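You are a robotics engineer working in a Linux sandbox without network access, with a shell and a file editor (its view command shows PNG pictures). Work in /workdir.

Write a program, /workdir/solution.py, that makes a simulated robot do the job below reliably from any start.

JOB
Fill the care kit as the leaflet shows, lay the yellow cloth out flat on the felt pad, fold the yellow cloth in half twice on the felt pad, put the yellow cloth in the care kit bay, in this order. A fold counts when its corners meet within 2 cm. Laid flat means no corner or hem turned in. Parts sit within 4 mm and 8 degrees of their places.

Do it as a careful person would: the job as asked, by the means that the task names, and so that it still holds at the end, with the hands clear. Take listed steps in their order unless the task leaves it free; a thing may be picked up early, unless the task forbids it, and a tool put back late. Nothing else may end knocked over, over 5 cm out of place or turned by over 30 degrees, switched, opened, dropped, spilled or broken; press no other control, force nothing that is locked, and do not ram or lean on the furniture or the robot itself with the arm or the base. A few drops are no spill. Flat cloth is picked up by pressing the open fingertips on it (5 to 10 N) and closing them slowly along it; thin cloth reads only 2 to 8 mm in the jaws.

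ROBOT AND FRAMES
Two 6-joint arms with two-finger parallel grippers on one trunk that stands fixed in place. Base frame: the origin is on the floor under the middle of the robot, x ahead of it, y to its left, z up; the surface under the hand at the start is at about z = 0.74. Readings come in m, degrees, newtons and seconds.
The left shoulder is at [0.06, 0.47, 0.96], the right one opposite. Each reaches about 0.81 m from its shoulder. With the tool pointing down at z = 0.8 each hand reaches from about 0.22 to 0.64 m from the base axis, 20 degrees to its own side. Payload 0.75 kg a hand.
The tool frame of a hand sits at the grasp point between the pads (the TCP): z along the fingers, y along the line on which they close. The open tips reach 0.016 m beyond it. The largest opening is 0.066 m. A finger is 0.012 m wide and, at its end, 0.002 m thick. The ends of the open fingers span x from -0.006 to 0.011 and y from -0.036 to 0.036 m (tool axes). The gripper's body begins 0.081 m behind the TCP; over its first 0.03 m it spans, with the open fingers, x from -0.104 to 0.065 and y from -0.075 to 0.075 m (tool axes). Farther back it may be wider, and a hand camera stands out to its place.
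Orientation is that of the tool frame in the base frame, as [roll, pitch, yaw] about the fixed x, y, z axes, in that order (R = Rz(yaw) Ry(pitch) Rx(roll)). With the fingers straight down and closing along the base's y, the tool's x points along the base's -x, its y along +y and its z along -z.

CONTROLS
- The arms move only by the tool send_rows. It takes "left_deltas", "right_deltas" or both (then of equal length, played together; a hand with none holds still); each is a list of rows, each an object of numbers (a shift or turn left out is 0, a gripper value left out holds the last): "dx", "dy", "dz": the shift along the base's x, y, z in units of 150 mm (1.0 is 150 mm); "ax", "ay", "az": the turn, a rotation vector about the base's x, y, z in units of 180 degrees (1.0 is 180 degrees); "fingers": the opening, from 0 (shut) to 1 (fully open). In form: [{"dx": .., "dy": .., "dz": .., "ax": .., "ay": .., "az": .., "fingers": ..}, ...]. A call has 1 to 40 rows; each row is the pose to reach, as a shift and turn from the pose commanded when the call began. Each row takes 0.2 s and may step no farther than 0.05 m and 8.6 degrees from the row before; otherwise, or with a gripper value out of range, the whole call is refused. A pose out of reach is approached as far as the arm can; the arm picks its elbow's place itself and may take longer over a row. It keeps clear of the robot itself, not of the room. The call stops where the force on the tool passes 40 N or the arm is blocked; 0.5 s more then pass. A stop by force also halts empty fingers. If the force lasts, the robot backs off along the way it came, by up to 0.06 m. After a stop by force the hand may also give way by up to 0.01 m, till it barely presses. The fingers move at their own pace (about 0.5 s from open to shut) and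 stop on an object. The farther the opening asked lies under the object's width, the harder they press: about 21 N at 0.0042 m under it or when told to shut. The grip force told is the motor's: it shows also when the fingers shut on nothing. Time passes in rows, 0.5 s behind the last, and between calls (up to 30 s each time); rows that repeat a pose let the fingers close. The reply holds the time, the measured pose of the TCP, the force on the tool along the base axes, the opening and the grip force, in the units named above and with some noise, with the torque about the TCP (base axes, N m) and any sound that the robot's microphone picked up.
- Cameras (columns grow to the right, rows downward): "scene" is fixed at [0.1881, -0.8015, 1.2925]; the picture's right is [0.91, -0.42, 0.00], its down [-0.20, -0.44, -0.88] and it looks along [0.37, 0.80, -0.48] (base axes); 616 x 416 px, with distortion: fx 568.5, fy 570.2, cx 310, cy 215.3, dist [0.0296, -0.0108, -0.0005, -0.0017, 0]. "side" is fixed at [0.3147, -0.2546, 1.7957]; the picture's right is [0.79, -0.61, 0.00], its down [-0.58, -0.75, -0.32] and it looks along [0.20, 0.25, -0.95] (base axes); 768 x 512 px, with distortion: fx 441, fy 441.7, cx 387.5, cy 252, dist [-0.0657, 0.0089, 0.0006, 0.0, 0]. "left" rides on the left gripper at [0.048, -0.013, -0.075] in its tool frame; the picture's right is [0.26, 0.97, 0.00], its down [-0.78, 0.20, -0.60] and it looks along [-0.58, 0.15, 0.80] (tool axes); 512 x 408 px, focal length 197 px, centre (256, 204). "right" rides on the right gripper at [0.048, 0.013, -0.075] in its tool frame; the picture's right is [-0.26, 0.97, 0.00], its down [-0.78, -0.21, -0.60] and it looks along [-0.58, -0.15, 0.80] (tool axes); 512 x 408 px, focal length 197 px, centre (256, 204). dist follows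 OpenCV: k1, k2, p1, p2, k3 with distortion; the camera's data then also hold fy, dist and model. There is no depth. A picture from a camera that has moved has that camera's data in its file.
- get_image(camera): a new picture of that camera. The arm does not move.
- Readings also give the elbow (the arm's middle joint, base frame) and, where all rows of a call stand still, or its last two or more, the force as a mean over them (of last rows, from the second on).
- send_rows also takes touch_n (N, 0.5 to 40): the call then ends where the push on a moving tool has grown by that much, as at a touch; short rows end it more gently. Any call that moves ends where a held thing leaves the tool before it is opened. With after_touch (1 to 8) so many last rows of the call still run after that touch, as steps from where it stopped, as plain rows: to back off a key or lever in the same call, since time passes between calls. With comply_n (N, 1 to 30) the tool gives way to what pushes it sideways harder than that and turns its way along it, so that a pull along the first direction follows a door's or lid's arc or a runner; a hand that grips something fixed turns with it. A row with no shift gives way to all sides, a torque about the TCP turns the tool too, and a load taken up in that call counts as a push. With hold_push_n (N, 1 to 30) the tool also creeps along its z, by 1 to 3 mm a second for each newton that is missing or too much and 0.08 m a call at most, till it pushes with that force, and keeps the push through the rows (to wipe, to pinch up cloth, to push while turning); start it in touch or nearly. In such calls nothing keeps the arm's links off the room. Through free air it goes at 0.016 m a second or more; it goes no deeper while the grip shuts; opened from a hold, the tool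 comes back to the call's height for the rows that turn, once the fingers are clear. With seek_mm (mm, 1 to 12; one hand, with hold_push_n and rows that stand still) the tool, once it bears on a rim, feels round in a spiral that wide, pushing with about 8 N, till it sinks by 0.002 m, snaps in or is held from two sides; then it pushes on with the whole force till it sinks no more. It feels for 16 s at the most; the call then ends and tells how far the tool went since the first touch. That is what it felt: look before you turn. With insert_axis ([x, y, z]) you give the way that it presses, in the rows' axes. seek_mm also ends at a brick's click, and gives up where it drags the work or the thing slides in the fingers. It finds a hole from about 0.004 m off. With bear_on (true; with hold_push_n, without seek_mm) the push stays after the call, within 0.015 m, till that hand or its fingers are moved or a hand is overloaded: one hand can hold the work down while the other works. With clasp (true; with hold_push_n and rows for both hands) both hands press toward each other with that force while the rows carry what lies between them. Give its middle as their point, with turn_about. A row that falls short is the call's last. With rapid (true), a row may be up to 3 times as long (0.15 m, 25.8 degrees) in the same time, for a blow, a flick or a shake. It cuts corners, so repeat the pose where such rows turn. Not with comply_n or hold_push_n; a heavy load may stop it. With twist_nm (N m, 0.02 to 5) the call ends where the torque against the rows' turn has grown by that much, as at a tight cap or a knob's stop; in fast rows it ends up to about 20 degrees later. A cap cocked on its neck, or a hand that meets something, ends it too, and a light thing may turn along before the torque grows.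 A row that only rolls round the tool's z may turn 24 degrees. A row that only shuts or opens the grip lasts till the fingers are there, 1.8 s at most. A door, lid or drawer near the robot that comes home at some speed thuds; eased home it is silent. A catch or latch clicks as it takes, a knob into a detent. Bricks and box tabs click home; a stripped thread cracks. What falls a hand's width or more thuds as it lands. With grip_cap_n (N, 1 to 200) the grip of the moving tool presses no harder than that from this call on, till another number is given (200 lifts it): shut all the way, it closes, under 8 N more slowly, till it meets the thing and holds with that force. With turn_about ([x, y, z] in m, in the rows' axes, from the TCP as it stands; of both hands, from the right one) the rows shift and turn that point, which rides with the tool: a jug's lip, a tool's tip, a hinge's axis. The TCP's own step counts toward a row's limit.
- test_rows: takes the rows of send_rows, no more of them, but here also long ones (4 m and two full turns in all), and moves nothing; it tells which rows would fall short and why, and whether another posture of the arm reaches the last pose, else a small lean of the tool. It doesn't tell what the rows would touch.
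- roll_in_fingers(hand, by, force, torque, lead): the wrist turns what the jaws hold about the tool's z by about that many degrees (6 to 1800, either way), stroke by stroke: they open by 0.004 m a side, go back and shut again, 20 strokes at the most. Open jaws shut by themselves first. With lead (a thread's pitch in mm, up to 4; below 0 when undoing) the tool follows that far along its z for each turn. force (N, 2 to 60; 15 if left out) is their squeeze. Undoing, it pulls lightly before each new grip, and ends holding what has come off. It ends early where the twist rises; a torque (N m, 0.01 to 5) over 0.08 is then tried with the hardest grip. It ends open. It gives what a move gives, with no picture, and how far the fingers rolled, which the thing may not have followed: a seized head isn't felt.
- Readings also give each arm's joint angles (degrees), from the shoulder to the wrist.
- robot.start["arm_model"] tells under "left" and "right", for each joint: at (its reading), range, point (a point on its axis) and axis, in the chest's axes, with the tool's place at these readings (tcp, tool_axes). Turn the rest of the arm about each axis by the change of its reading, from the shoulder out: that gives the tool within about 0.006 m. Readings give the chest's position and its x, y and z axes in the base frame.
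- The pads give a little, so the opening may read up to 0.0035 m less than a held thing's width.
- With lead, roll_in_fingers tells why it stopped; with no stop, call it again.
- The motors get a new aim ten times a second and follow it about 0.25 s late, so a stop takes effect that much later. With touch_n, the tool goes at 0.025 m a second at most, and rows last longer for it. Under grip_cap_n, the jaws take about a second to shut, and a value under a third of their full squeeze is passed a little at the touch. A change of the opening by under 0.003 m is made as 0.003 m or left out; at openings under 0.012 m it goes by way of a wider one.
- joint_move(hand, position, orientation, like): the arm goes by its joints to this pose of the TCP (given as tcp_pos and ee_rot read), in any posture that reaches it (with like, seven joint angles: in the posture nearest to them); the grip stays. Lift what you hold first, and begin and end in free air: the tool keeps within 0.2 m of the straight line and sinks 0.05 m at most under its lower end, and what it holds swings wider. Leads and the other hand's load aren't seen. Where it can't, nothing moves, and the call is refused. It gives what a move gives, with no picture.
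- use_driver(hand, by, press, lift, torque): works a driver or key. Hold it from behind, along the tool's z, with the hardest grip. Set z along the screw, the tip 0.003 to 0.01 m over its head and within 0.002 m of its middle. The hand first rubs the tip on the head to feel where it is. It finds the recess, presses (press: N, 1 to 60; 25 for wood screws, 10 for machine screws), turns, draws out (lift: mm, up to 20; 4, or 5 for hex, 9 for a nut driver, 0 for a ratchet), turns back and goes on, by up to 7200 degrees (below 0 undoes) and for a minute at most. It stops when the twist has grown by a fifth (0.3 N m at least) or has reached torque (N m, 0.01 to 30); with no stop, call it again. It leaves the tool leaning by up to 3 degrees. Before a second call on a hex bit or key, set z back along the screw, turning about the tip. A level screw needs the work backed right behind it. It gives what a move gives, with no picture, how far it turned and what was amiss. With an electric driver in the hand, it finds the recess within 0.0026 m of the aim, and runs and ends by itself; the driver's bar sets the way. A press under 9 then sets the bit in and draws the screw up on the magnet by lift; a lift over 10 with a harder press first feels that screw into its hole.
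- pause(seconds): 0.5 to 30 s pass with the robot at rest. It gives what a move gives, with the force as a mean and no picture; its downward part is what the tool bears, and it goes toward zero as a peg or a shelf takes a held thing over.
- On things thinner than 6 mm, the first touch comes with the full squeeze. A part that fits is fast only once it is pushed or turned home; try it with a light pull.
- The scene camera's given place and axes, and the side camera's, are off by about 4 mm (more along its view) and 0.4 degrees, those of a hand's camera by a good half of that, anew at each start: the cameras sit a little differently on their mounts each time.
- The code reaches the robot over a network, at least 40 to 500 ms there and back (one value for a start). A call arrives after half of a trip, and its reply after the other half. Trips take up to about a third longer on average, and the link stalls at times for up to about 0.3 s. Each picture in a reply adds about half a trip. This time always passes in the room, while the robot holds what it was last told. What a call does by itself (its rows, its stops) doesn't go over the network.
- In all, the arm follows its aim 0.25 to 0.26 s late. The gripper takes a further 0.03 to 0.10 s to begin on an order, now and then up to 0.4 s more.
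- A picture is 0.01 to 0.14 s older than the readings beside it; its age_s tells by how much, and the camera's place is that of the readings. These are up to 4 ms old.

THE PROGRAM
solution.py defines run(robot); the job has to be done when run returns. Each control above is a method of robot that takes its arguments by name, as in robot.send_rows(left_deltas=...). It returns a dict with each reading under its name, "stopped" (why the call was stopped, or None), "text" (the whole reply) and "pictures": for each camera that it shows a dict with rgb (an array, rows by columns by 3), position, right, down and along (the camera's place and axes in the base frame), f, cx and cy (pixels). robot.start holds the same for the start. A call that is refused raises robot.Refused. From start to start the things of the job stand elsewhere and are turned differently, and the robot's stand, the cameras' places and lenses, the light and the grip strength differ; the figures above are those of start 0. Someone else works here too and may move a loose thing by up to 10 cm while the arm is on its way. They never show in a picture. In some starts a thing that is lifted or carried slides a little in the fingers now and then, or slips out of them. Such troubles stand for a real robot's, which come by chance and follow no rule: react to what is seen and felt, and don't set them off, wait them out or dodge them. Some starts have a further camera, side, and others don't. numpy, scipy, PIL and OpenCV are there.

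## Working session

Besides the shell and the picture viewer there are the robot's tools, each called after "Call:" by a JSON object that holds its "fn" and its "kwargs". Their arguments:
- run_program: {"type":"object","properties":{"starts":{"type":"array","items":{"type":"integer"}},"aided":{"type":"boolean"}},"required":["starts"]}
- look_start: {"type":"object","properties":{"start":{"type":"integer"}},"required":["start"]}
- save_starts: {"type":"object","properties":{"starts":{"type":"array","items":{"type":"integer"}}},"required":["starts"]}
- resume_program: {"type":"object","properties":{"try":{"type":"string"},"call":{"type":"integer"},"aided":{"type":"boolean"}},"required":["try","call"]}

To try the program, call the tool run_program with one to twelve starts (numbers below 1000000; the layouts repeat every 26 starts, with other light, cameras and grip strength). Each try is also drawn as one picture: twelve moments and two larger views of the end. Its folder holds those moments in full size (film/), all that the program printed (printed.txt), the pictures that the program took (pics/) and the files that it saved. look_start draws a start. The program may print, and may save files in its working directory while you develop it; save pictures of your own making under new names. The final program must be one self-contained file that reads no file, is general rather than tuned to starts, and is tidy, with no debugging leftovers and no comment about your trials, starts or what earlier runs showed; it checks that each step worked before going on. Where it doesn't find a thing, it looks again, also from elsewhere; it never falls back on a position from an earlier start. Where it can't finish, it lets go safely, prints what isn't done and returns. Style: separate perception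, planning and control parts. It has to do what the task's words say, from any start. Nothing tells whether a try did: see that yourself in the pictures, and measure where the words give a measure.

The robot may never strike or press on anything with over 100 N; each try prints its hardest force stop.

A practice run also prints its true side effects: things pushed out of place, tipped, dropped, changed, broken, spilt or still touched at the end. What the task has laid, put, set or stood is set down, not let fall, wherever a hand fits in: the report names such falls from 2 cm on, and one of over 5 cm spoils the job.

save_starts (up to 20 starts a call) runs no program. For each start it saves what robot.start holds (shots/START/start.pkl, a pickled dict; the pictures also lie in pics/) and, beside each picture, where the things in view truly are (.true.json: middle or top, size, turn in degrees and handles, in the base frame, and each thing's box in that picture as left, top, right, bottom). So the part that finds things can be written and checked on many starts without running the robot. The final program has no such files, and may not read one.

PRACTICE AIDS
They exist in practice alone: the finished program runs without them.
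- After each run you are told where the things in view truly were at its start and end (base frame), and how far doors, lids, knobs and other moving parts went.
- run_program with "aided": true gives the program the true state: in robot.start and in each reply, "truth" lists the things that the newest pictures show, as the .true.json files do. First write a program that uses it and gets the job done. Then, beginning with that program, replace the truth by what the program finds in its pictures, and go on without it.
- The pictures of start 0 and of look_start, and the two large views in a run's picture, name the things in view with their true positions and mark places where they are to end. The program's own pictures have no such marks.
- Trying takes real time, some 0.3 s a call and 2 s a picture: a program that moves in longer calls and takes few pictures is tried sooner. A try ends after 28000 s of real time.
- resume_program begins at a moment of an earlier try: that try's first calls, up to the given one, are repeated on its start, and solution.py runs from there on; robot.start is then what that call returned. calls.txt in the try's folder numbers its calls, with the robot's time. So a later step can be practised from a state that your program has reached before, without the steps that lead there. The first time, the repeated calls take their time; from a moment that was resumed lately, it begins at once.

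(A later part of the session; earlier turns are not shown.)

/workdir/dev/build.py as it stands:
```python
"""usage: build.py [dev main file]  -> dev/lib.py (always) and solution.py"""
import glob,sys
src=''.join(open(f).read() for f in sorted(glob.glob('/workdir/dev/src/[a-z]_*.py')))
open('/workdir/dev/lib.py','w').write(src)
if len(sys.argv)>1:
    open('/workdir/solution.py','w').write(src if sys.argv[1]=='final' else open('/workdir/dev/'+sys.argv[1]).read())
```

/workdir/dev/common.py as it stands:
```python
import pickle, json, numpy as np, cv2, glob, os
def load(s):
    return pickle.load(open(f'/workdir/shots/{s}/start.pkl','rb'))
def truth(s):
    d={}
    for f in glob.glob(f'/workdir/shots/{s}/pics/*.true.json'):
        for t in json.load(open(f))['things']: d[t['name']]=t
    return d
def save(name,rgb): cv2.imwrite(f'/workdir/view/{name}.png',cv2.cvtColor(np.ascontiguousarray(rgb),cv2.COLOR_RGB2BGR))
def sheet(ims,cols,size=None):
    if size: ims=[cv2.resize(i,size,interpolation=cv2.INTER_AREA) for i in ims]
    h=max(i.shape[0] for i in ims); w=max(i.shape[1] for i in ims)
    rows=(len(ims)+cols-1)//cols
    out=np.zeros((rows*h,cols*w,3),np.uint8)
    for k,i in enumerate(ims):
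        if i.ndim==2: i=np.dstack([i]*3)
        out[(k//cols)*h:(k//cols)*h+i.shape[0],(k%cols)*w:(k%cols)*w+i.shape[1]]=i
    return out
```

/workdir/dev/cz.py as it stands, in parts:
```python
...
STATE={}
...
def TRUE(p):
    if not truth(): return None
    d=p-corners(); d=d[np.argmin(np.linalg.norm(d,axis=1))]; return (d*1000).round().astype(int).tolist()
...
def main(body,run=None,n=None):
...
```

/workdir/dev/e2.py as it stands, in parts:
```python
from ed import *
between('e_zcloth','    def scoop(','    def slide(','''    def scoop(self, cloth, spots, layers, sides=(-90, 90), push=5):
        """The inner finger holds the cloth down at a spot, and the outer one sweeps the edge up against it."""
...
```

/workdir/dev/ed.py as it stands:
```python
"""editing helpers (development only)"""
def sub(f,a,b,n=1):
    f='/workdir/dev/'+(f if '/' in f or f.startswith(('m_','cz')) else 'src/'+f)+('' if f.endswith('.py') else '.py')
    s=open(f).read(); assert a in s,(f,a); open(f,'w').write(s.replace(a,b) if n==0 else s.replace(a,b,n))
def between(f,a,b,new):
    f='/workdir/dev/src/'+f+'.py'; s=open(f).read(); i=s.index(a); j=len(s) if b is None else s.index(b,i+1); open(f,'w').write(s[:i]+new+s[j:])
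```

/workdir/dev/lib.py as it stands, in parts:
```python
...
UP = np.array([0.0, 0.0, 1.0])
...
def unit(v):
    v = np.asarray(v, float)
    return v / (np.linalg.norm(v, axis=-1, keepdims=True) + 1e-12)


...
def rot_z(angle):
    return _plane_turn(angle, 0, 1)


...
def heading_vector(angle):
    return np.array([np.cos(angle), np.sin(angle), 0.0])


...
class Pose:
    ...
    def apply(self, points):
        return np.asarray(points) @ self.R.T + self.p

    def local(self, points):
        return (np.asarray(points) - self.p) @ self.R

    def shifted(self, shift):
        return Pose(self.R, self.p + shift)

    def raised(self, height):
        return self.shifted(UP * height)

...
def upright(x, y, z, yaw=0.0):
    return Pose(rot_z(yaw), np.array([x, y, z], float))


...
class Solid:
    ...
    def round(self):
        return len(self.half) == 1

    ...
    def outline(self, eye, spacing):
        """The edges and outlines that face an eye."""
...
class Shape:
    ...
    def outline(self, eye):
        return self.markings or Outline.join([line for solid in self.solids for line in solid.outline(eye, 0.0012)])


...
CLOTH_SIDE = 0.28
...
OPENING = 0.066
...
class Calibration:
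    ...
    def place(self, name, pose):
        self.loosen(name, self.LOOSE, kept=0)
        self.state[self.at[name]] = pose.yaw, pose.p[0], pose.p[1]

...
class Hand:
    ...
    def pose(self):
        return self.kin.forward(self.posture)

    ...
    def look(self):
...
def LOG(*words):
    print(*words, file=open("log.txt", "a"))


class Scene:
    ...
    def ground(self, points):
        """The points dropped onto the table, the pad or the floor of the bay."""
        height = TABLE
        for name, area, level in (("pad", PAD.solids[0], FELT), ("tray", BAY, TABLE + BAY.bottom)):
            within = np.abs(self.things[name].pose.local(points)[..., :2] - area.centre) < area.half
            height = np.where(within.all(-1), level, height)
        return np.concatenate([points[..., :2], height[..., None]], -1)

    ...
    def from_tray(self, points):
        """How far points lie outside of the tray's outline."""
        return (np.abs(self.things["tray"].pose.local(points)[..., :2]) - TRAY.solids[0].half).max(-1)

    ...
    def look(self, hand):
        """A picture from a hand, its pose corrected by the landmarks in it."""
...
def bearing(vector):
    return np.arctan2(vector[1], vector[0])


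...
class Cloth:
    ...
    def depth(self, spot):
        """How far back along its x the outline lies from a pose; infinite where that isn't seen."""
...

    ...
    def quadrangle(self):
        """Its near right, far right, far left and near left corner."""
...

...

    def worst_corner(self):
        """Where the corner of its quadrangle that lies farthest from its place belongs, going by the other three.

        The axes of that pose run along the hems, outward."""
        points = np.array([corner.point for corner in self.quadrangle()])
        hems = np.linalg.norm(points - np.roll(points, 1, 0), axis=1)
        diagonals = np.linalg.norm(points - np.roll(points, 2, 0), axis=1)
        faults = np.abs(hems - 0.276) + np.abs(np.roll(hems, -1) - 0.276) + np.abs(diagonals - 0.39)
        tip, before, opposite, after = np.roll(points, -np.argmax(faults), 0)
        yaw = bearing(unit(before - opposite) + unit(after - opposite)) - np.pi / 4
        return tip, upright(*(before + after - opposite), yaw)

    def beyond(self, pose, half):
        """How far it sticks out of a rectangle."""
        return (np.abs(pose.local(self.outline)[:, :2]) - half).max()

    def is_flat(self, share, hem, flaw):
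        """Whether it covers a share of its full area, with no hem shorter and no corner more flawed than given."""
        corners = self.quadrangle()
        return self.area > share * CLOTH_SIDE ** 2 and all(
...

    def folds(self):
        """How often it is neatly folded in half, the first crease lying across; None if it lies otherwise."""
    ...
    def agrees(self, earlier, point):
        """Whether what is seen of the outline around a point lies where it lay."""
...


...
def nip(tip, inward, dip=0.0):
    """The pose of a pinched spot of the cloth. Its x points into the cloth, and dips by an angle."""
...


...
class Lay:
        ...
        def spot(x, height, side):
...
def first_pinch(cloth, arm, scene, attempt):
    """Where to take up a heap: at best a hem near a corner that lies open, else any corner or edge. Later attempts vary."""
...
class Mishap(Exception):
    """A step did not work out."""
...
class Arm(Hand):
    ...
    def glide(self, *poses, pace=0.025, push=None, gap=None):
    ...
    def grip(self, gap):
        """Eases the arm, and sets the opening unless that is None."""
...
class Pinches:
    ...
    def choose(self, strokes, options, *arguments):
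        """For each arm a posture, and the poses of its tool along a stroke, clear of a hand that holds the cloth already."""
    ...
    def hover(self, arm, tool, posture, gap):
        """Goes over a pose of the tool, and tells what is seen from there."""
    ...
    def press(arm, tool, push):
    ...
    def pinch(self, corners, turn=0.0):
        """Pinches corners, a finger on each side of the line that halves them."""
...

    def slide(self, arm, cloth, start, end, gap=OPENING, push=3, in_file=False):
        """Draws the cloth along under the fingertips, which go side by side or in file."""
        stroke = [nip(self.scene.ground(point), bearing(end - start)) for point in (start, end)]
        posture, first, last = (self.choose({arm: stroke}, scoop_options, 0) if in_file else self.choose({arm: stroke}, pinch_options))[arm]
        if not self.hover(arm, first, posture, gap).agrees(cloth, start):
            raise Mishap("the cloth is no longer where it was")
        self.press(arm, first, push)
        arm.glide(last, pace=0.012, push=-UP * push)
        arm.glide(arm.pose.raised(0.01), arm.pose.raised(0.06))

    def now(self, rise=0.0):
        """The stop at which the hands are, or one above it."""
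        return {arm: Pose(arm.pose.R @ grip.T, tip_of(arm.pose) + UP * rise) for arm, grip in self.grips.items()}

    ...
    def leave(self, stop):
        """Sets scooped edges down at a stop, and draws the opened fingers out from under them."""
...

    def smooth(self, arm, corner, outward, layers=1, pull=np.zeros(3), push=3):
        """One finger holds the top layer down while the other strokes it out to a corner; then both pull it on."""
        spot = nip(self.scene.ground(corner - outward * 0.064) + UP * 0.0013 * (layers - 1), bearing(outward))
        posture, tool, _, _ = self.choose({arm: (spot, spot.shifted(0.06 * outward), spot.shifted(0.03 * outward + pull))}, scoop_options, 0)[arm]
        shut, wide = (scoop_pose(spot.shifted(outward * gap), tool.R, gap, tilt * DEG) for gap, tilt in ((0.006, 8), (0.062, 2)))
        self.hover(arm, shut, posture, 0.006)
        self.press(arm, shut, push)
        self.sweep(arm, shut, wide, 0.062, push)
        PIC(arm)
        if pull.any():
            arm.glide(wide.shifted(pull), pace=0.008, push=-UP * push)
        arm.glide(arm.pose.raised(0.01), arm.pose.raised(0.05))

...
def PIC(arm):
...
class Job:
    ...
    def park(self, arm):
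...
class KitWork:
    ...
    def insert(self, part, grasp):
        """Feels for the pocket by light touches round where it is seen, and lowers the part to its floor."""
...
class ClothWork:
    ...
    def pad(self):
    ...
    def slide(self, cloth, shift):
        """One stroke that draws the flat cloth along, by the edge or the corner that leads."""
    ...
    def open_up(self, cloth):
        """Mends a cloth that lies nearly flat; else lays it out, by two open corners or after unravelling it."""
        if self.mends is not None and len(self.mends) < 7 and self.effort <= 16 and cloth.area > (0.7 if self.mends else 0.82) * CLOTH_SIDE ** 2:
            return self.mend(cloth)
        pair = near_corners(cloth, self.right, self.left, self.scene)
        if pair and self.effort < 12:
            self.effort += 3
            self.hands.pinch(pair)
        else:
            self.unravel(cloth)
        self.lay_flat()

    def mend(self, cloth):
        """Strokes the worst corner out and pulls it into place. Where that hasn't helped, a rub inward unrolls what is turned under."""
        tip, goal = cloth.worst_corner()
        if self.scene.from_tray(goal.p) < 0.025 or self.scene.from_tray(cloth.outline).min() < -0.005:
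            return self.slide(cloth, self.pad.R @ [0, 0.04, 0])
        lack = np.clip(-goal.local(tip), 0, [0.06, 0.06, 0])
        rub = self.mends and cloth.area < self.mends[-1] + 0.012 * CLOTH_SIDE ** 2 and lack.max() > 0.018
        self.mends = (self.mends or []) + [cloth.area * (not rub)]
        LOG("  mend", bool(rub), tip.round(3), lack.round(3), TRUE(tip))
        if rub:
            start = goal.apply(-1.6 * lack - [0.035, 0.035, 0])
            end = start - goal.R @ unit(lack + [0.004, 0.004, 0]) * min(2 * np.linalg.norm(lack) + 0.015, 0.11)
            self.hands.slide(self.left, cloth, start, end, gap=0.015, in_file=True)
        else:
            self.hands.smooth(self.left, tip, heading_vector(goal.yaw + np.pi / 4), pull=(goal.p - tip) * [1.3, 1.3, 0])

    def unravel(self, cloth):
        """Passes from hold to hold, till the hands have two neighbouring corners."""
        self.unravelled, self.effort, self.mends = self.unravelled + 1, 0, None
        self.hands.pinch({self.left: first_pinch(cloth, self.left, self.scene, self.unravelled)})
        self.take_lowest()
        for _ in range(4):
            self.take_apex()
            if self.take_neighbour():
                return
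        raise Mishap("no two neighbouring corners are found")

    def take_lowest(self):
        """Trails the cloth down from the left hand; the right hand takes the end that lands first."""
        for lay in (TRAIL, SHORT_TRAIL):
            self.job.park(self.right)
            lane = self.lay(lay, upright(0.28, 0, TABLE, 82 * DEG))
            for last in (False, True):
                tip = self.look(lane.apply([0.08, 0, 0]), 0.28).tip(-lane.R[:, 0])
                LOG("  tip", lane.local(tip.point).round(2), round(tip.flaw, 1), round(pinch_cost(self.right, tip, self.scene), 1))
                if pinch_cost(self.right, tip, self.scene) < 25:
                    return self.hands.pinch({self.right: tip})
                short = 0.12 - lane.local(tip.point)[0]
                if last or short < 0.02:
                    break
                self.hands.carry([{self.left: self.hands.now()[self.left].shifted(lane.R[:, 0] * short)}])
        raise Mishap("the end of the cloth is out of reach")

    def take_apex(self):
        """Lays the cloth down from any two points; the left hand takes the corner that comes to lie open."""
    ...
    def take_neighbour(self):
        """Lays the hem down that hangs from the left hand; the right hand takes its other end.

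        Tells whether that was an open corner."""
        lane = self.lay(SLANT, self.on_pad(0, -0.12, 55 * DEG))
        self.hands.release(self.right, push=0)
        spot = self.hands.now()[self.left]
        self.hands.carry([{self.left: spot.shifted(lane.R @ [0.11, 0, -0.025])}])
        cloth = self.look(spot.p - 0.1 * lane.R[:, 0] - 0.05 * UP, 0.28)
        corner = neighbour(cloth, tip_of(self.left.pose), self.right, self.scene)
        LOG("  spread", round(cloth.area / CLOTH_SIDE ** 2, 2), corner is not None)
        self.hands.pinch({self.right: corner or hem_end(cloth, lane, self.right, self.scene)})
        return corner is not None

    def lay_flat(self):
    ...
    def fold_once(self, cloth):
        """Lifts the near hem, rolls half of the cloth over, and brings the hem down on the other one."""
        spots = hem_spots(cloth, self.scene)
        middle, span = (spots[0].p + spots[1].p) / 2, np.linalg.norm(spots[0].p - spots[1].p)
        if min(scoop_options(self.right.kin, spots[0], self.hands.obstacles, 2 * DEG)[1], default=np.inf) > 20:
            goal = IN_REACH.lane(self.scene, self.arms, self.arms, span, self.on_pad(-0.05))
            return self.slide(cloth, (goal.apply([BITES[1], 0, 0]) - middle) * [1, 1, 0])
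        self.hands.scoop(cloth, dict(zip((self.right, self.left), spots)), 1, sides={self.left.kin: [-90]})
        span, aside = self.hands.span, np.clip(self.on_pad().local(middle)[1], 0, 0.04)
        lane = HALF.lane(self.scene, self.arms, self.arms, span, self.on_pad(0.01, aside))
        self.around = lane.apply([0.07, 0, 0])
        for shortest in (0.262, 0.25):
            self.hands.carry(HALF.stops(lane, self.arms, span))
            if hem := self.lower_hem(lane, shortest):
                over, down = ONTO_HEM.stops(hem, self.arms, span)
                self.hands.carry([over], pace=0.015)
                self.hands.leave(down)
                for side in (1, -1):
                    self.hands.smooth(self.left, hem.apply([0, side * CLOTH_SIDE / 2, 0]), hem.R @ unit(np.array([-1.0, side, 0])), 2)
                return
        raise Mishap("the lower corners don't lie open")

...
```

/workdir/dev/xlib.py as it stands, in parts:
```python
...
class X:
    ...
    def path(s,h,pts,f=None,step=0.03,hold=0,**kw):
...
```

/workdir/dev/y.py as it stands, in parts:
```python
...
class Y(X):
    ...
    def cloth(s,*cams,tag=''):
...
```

View /workdir/view/a.png

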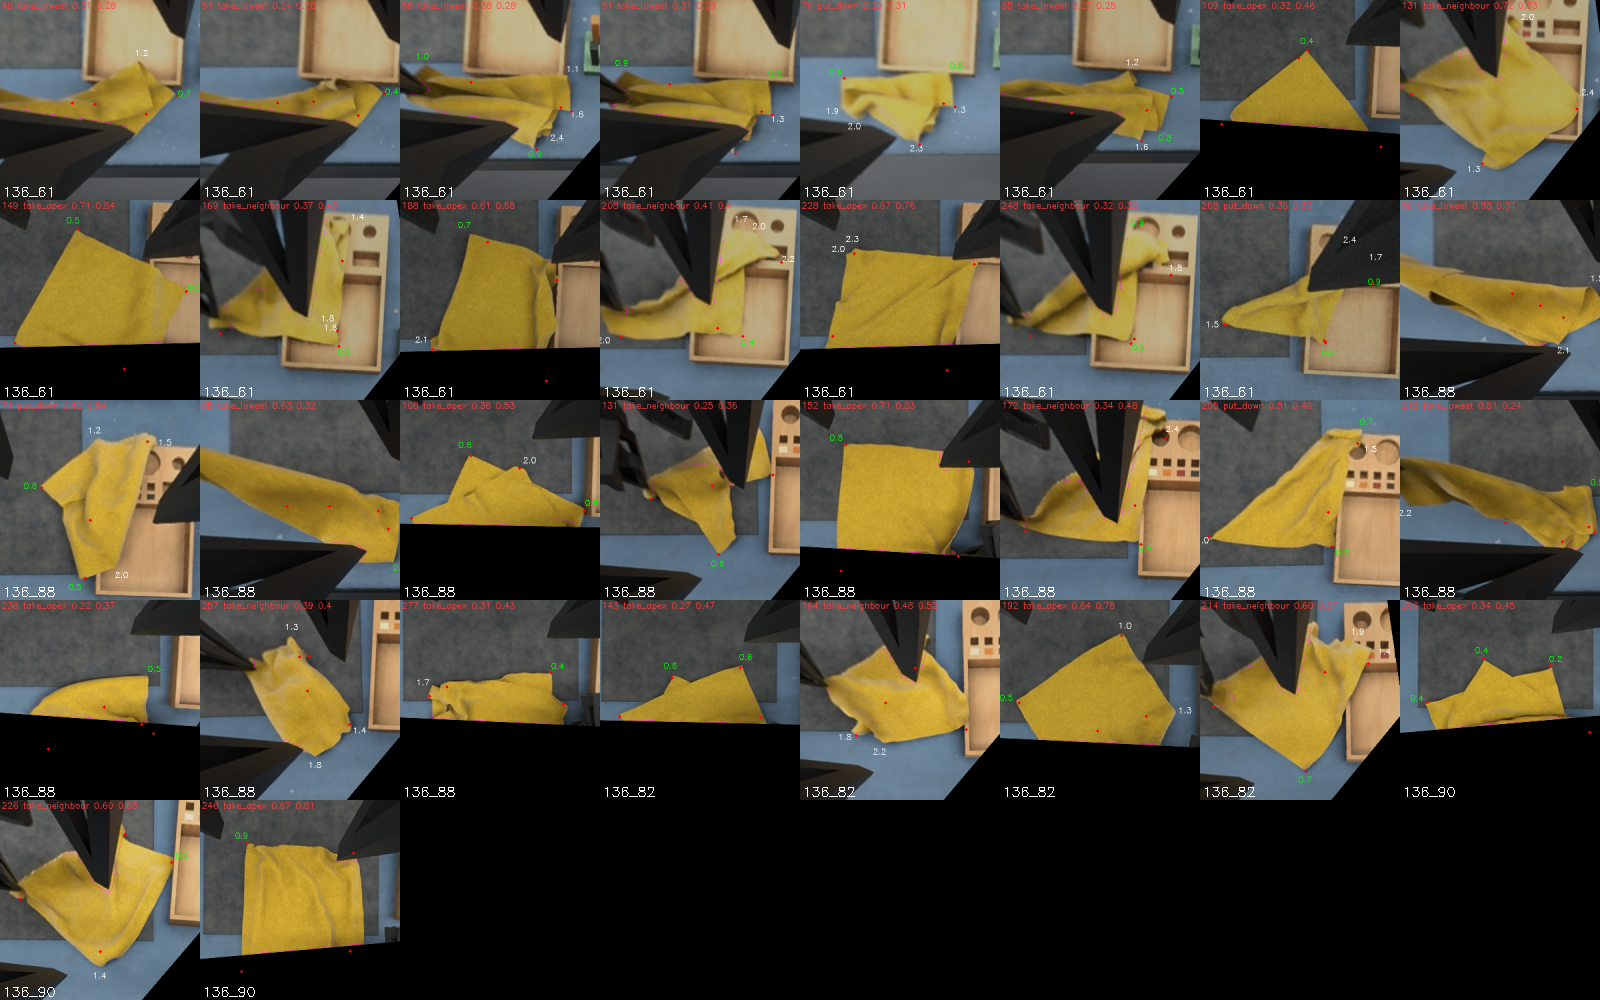

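```bash
cd /workdir/dev; cat > e.py <<'EOF'
from ed import *
between('c_sight',"    def worst_corner(self):","    def beyond(",'''    def worst_corner(self):
        """The corner of its quadrangle that lies farthest from its place, and that place, going by the other three.

        The axes of that pose run along the hems, outward."""
        corners = self.quadrangle()
        points = np.array([corner.point for corner in corners])
        hems = np.linalg.norm(points - np.roll(points, 1, 0), axis=1)
        diagonals = np.linalg.norm(points - np.roll(points, 2, 0), axis=1)
        faults = np.abs(hems - 0.276) + np.abs(np.roll(hems, -1) - 0.276) + np.abs(diagonals - 0.39)
        worst = np.argmax(faults + [0.012 * min(corner.flaw, 2.5) for corner in corners])
        _, before, opposite, after = np.roll(points, -worst, 0)
        yaw = bearing(unit(before - opposite) + unit(after - opposite)) - np.pi / 4
        return corners[worst], upright(*(opposite + rot_z(yaw) @ [0.277, 0.277, 0]), yaw)

    def nearest(self, point):
        return self.outline[np.argmin(np.linalg.norm(self.outline - point, axis=1))]

''')
between('g_cloth',"    def mend(self, cloth):","    def take_lowest(",'''    def mend(self, cloth):
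        """Pulls the worst corner into place. Where it is turned under, or a pull hasn't helped, a rub inward unrolls it first."""
        corner, goal = cloth.worst_corner()
        if self.scene.from_tray(goal.p) < 0.02 or self.scene.from_tray(cloth.outline).min() < -0.005:
            return self.slide(cloth, self.pad.R @ [0, 0.04, 0])
        inward, edge = -heading_vector(goal.yaw + np.pi / 4), cloth.nearest(goal.p)
        lack, last = np.linalg.norm(edge - goal.p), (self.mends or [None])[-1]
        rub = last != 0 and lack > 0.01 and (corner.flaw > 1.15 or (last and cloth.area < last + 0.01 * CLOTH_SIDE ** 2))
        self.mends = (self.mends or []) + [0 if rub else cloth.area]
        LOG("  mend", bool(rub), round(corner.flaw, 1), (goal.local(corner.point)[:2] * 1000).round(), (goal.local(edge)[:2] * 1000).round(), TRUE(goal.p))
        if rub:
            way = unit((edge - goal.p) * [1, 1, 0] + inward * 0.004)
            start = goal.apply(np.minimum(goal.local(edge + way * 0.011), [-0.014, -0.014, 0]))
            self.hands.rub(self.left, cloth, nip(self.scene.ground(start), bearing(way)), way * min(2 * lack + 0.012, 0.12))
        elif np.linalg.norm(corner.point - goal.p) > 0.016:
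            start = nip(self.scene.ground(corner.point + corner.inward * 0.016), bearing(corner.inward))
            self.hands.rub(self.left, cloth, start, (goal.p - corner.point) * [1, 1, 0] - inward * 0.012)
        else:
            self.hands.smooth(self.left, corner.point, -inward)

    def unravel(self, cloth):
        """Passes from hold to hold, till the hands have two neighbouring corners."""
        self.unravelled, self.effort, self.mends = self.unravelled + 1, 0, None
        self.hands.pinch({self.left: first_pinch(cloth, self.left, self.scene, self.unravelled)})
        self.take_lowest()
        self.take_apex()
        self.take_neighbour()

''')
sub('g_cloth','''takes its other end.

        Tells whether that was an open corner."""''','''takes its other end."""''')
sub('g_cloth',"        return corner is not None\n","")
sub('g_cloth',"cloth.area > (0.7 if self.mends else 0.82) * CLOTH_SIDE ** 2","cloth.area > (0.68 if self.mends else 0.76) * CLOTH_SIDE ** 2")
sub('g_cloth',"len(self.mends) < 7","len(self.mends) < 9")
sub('g_cloth','''                self.hands.leave(down)
''','''                self.hands.leave(down)
                self.job.park(self.right)
''')
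between('e_zcloth',"    def slide(self, arm, cloth","    def now(self",'''    def slide(self, arm, cloth, start, end):
        """Draws the cloth along under the open fingertips."""
        stroke = [nip(self.scene.ground(point), bearing(end - start)) for point in (start, end)]
        posture, first, last = self.choose({arm: stroke}, pinch_options)[arm]
        if not self.hover(arm, first, posture, OPENING).agrees(cloth, start):
            raise Mishap("the cloth is no longer where it was")
        self.draw(arm, first, last)

    def rub(self, arm, cloth, spot, stroke):
        """Draws a spot near the edge along under the shut fingertips. Its x points away from that edge."""
        posture, first, last = self.choose({arm: (spot, spot.shifted(stroke))}, scoop_options, 0)[arm]
        seen = self.hover(arm, first, posture, 0.03)
        shift = cloth.depth(spot) - seen.depth(spot)
        if not seen.agrees(cloth, spot.p):
            raise Mishap("the cloth is no longer where it was")
        shift = spot.R[:, 0] * (shift if abs(shift) < 0.015 else 0)
        arm.grip(0.004)
        self.draw(arm, first.shifted(shift), last.shifted(shift))

    def draw(self, arm, start, end, push=3):
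        self.press(arm, start, push)
        with suppress(Interrupted):
            arm.glide(end, pace=0.01, push=-UP * push)
        PIC(arm)
        arm.glide(arm.pose.raised(0.01), arm.pose.raised(0.06))

''')
sub('e_zcloth','''    def smooth(self, arm, corner, outward, layers=1, pull=np.zeros(3), push=3):
        """One finger holds the top layer down while the other strokes it out to a corner; then both pull it on."""''','''    def smooth(self, arm, corner, outward, layers=1, push=3):
        """One finger holds the top layer down while the other strokes it out to a corner."""''')
sub('e_zcloth',"posture, tool, _, _ = self.choose({arm: (spot, spot.shifted(0.06 * outward), spot.shifted(0.03 * outward + pull))}","posture, tool, _ = self.choose({arm: (spot, spot.shifted(0.06 * outward))}")
sub('e_zcloth','''        if pull.any():
            arm.glide(wide.shifted(pull), pace=0.008, push=-UP * push)
''','')
EOF
PYTHONPATH=. python e.py; cat > m_r.py <<'EOF'
import sys; sys.path.insert(0,'/workdir/dev')
from cz import *
STATE['real']=900
def body(J,W,r):
    W.mends=[]; W.effort=0
    for i in range(5):
        c=W.look(W.around,.4); f=c.folds()
        if i==4 or c.is_flat(.96,.263,1.2): break
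        try: W.mend(c)
        except Mishap as m: LOG('MISHAP',m)
        r.tag='x'
run=main(body,[('113_start65',105),('113_start70',440),('113_start53',103)])
EOF
python build.py m_r.py; cat > rs.sh <<'EOF'
#!/bin/bash
# the newest run: its log in short, and its pictures
cd /workdir/dev; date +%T; d=$(ls -d ../runs/* | tail -1); grep -v "reg \|^lane\|^ck " $d/log.txt | sed -E 's/\[\[0, 0, 0\].*\]\], /  /; s/\[\[-?[0-9]+, -?[0-9]+\], [^(]*\(/(/; s/\.0([],])/\1/g; s/, /,/g' | cut -c1-${3:-170}; n=$(basename $d | sed 's/_start/_/'); PYTHONPATH=.:$PYTHONPATH python shows.py $n:0-2000 ${1:-5} ${2:-300}
EOF
chmod +x rs.sh
```

```text
(no output)
```

Call:
{"fn": "resume_program", "kwargs": {"try": "113_start65", "call": 105, "aided": true}}

```text
start 65: the program ran to its end; ended at 320 s after 67 calls; force stops 0; side effects: none; picture: runs/137_start65/film.png
truly, at the start (base frame, m): care kit tray middle [0.561, -0.123, 0.753], turned -91.0 degrees; small oil bottle middle [0.792, -0.271, 0.783], turned -71.0 degrees; beeswax tin middle [0.707, -0.3, 0.752], turned -73.0 degrees; round wax dauber middle [0.603, -0.283, 0.776], turned -112.0 degrees; cork rubbing block middle [0.562, -0.363, 0.756], turned -119.0 degrees; cream filler stick middle [0.415, -0.337, 0.774], turned -74.0 degrees; orange filler stick middle [0.441, -0.277, 0.774], turned -74.0 degrees; red filler stick middle [0.455, -0.325, 0.774], turned -74.0 degrees; black filler stick middle [0.401, -0.289, 0.774], turned -74.0 degrees; yellow cloth middle [0.59, 0.24, 0.763], its own corners [[0.555, 0.229, 0.744], [0.61, 0.159, 0.744], [0.53, 0.21, 0.769], [0.662, 0.332, 0.748]], 20% lying open; felt pad top [0.605, 0.215, 0.743], turned -90.0 degrees; care kit bay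 top [0.507, -0.122, 0.746], turned -91.0 degrees; orange pocket tape middle [0.298, -1.11, 0.753], turned -90.0 degrees
truly, at the end (base frame, m): care kit tray middle [0.561, -0.123, 0.753], turned -91.0 degrees; small oil bottle middle [0.792, -0.271, 0.783], turned -71.0 degrees; beeswax tin middle [0.707, -0.3, 0.752], turned -73.0 degrees; round wax dauber middle [0.603, -0.283, 0.776], turned -112.0 degrees; cork rubbing block middle [0.562, -0.363, 0.756], turned -119.0 degrees; cream filler stick middle [0.415, -0.337, 0.774], turned -74.0 degrees; orange filler stick middle [0.441, -0.277, 0.774], turned -74.0 degrees; red filler stick middle [0.455, -0.325, 0.774], turned -74.0 degrees; black filler stick middle [0.401, -0.289, 0.774], turned -74.0 degrees; yellow cloth middle [0.532, 0.204, 0.746], its own corners [[0.638, 0.051, 0.754], [0.646, 0.277, 0.76], [0.434, 0.364, 0.749], [0.377, 0.097, 0.741]], 90% lying open; felt pad top [0.605, 0.215, 0.743], turned -90.0 degrees; care kit bay top [0.507, -0.122, 0.746], turned -91.0 degrees; wax stick block middle [0.428, -0.307, 0.749], turned -74.0 degrees
real 167 sim 319.9 calls 172 pics 18
```

```bash
/workdir/dev/rs.sh
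```

```text
12:15:56
shape 0.92 [299. 278.] [269,224,300,275] 0.87 [0.5,0.5,1.8,0.5] (0.92,  [223,263,264,276,339,383])
[112] t=219 mend
  mend True 1.8 [ 16. -56.] [  4. -51.] [29,47,-6]
  choose 1.5 [[39,65,43,-21,50,45]]
  pic [633,132,747] [[602,6,750],[591,227,749],[358,301,745],[340,26,741]] 0.0026
shape 0.904 [282. 278.] [270,195,293,275] 0.9 [0.6,0.5,1.6,0.4] (0.91,  [221,244,263,276,322,383])
[127] t=244 mend
  mend False 1.6 [  2. -84.] [-23. -61.] [49,50,-8]
  choose 1.6 [[19,66,40,24,65,-75]]
  pic [616,266,747] [[643,61,752],[589,291,745],[343,300,745],[375,28,741]] 0.0032
shape 0.936 [283. 276.] [277,228,279,273] 0.94 [0.4,0.6,1.4,0.3] (0.94,  [236,244,268,274,337,382])
[142] t=270 mend
  mend True 1.4 [ -3. -50.] [-19. -42.] [37,38,-6]
  choose 0.0 [[30,61,47,-1,68,10]]
  pic [578,187,745] [[642,62,754],[558,211,766],[356,304,743],[376,28,741]] 0.0034
shape 0.807 [282. 276.] [277,231,197,277] 0.81 [0.5,0.8,inf,0.4] (0.81,  [178,226,268,271,277,376])
[157] t=295 mend
  mend False inf [-83. -56.] [-68. -71.] [68,102,-26]
  choose 0.0 [[14,62,46,2,69,-25]]
  pic [623,306,745] [[638,51,754],[646,276,759],[434,363,749],[377,96,741]] 0.0037
shape 0.893 [274. 282.] [272,257,223,273] 0.91 [0.3,0.6,inf,0.8] (0.9,  [226,229,265,273,324,374])
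5
```

View /workdir/view/a.png

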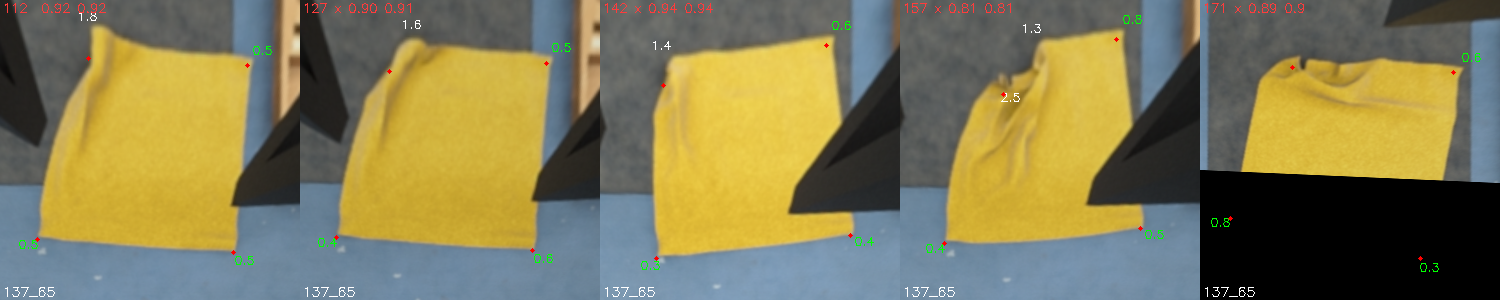

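```bash
cd /workdir/dev; cat > t70.py <<'EOF'
import pickle,glob,cv2,numpy as np
from common import save,sheet
ims=[]
for run,ns in (('136_start79',(0,1,2,3)),('136_start83',(0,1,2,3))):
    L=pickle.load(open(f'/workdir/runs/{run}/log.pkl','rb'))['log']
    E=[e for e in L if 28<=e['n']<=60 and e['cam']!='scene']
    print([(e['n'],e['cam'],e['tag']) for e in E])
    ims+=[cv2.resize(e['pic']['rgb'],(400,319)) for e in E[:8]]
save('a',sheet(ims,4))
EOF
PYTHONPATH=.:$PYTHONPATH python t70.py; grep -h "pinch\|  tip\|^lane" ../runs/136_start79/log.txt | head -12
```

```text
[(29, 'left', ''), (33, 'left', ''), (35, 'left', ''), (38, 'left', ''), (48, 'right', 'take_lowest'), (52, 'right', 'take_lowest')]
[(29, 'left', ''), (33, 'left', ''), (35, 'left', ''), (38, 'left', ''), (49, 'right', 'take_lowest'), (53, 'right', 'take_lowest')]
  pinch left None [-61, 33, -7] [0.0, -1.0, 3.0] gap 0.002
lane [ 0.3  -0.02  0.74] 82 0.3
  tip [ 0.1  -0.01 -0.  ] 0.6 1.3
  pinch right 0.5 [8, -27, -19] [5.0, 1.0, 4.0] gap 0.0022
lane [0.334 0.147 0.743] 0 0.0
lane [0.324 0.147 0.743] 0 0.0
  pinch left 0.3 [23, 9, -21] [3.0, 2.0, 3.0] gap 0.0023
lane [0.393 0.027 0.743] 55 0.0
lane [0.403 0.017 0.743] 55 0.1
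  pinch right 0.3 [-24, 1, -5] [-4.0, 4.0, 4.0] gap 0.0022
lane [0.304 0.147 0.743] 0 2.3
lane [0.304 0.147 0.743] 0 2.3
```

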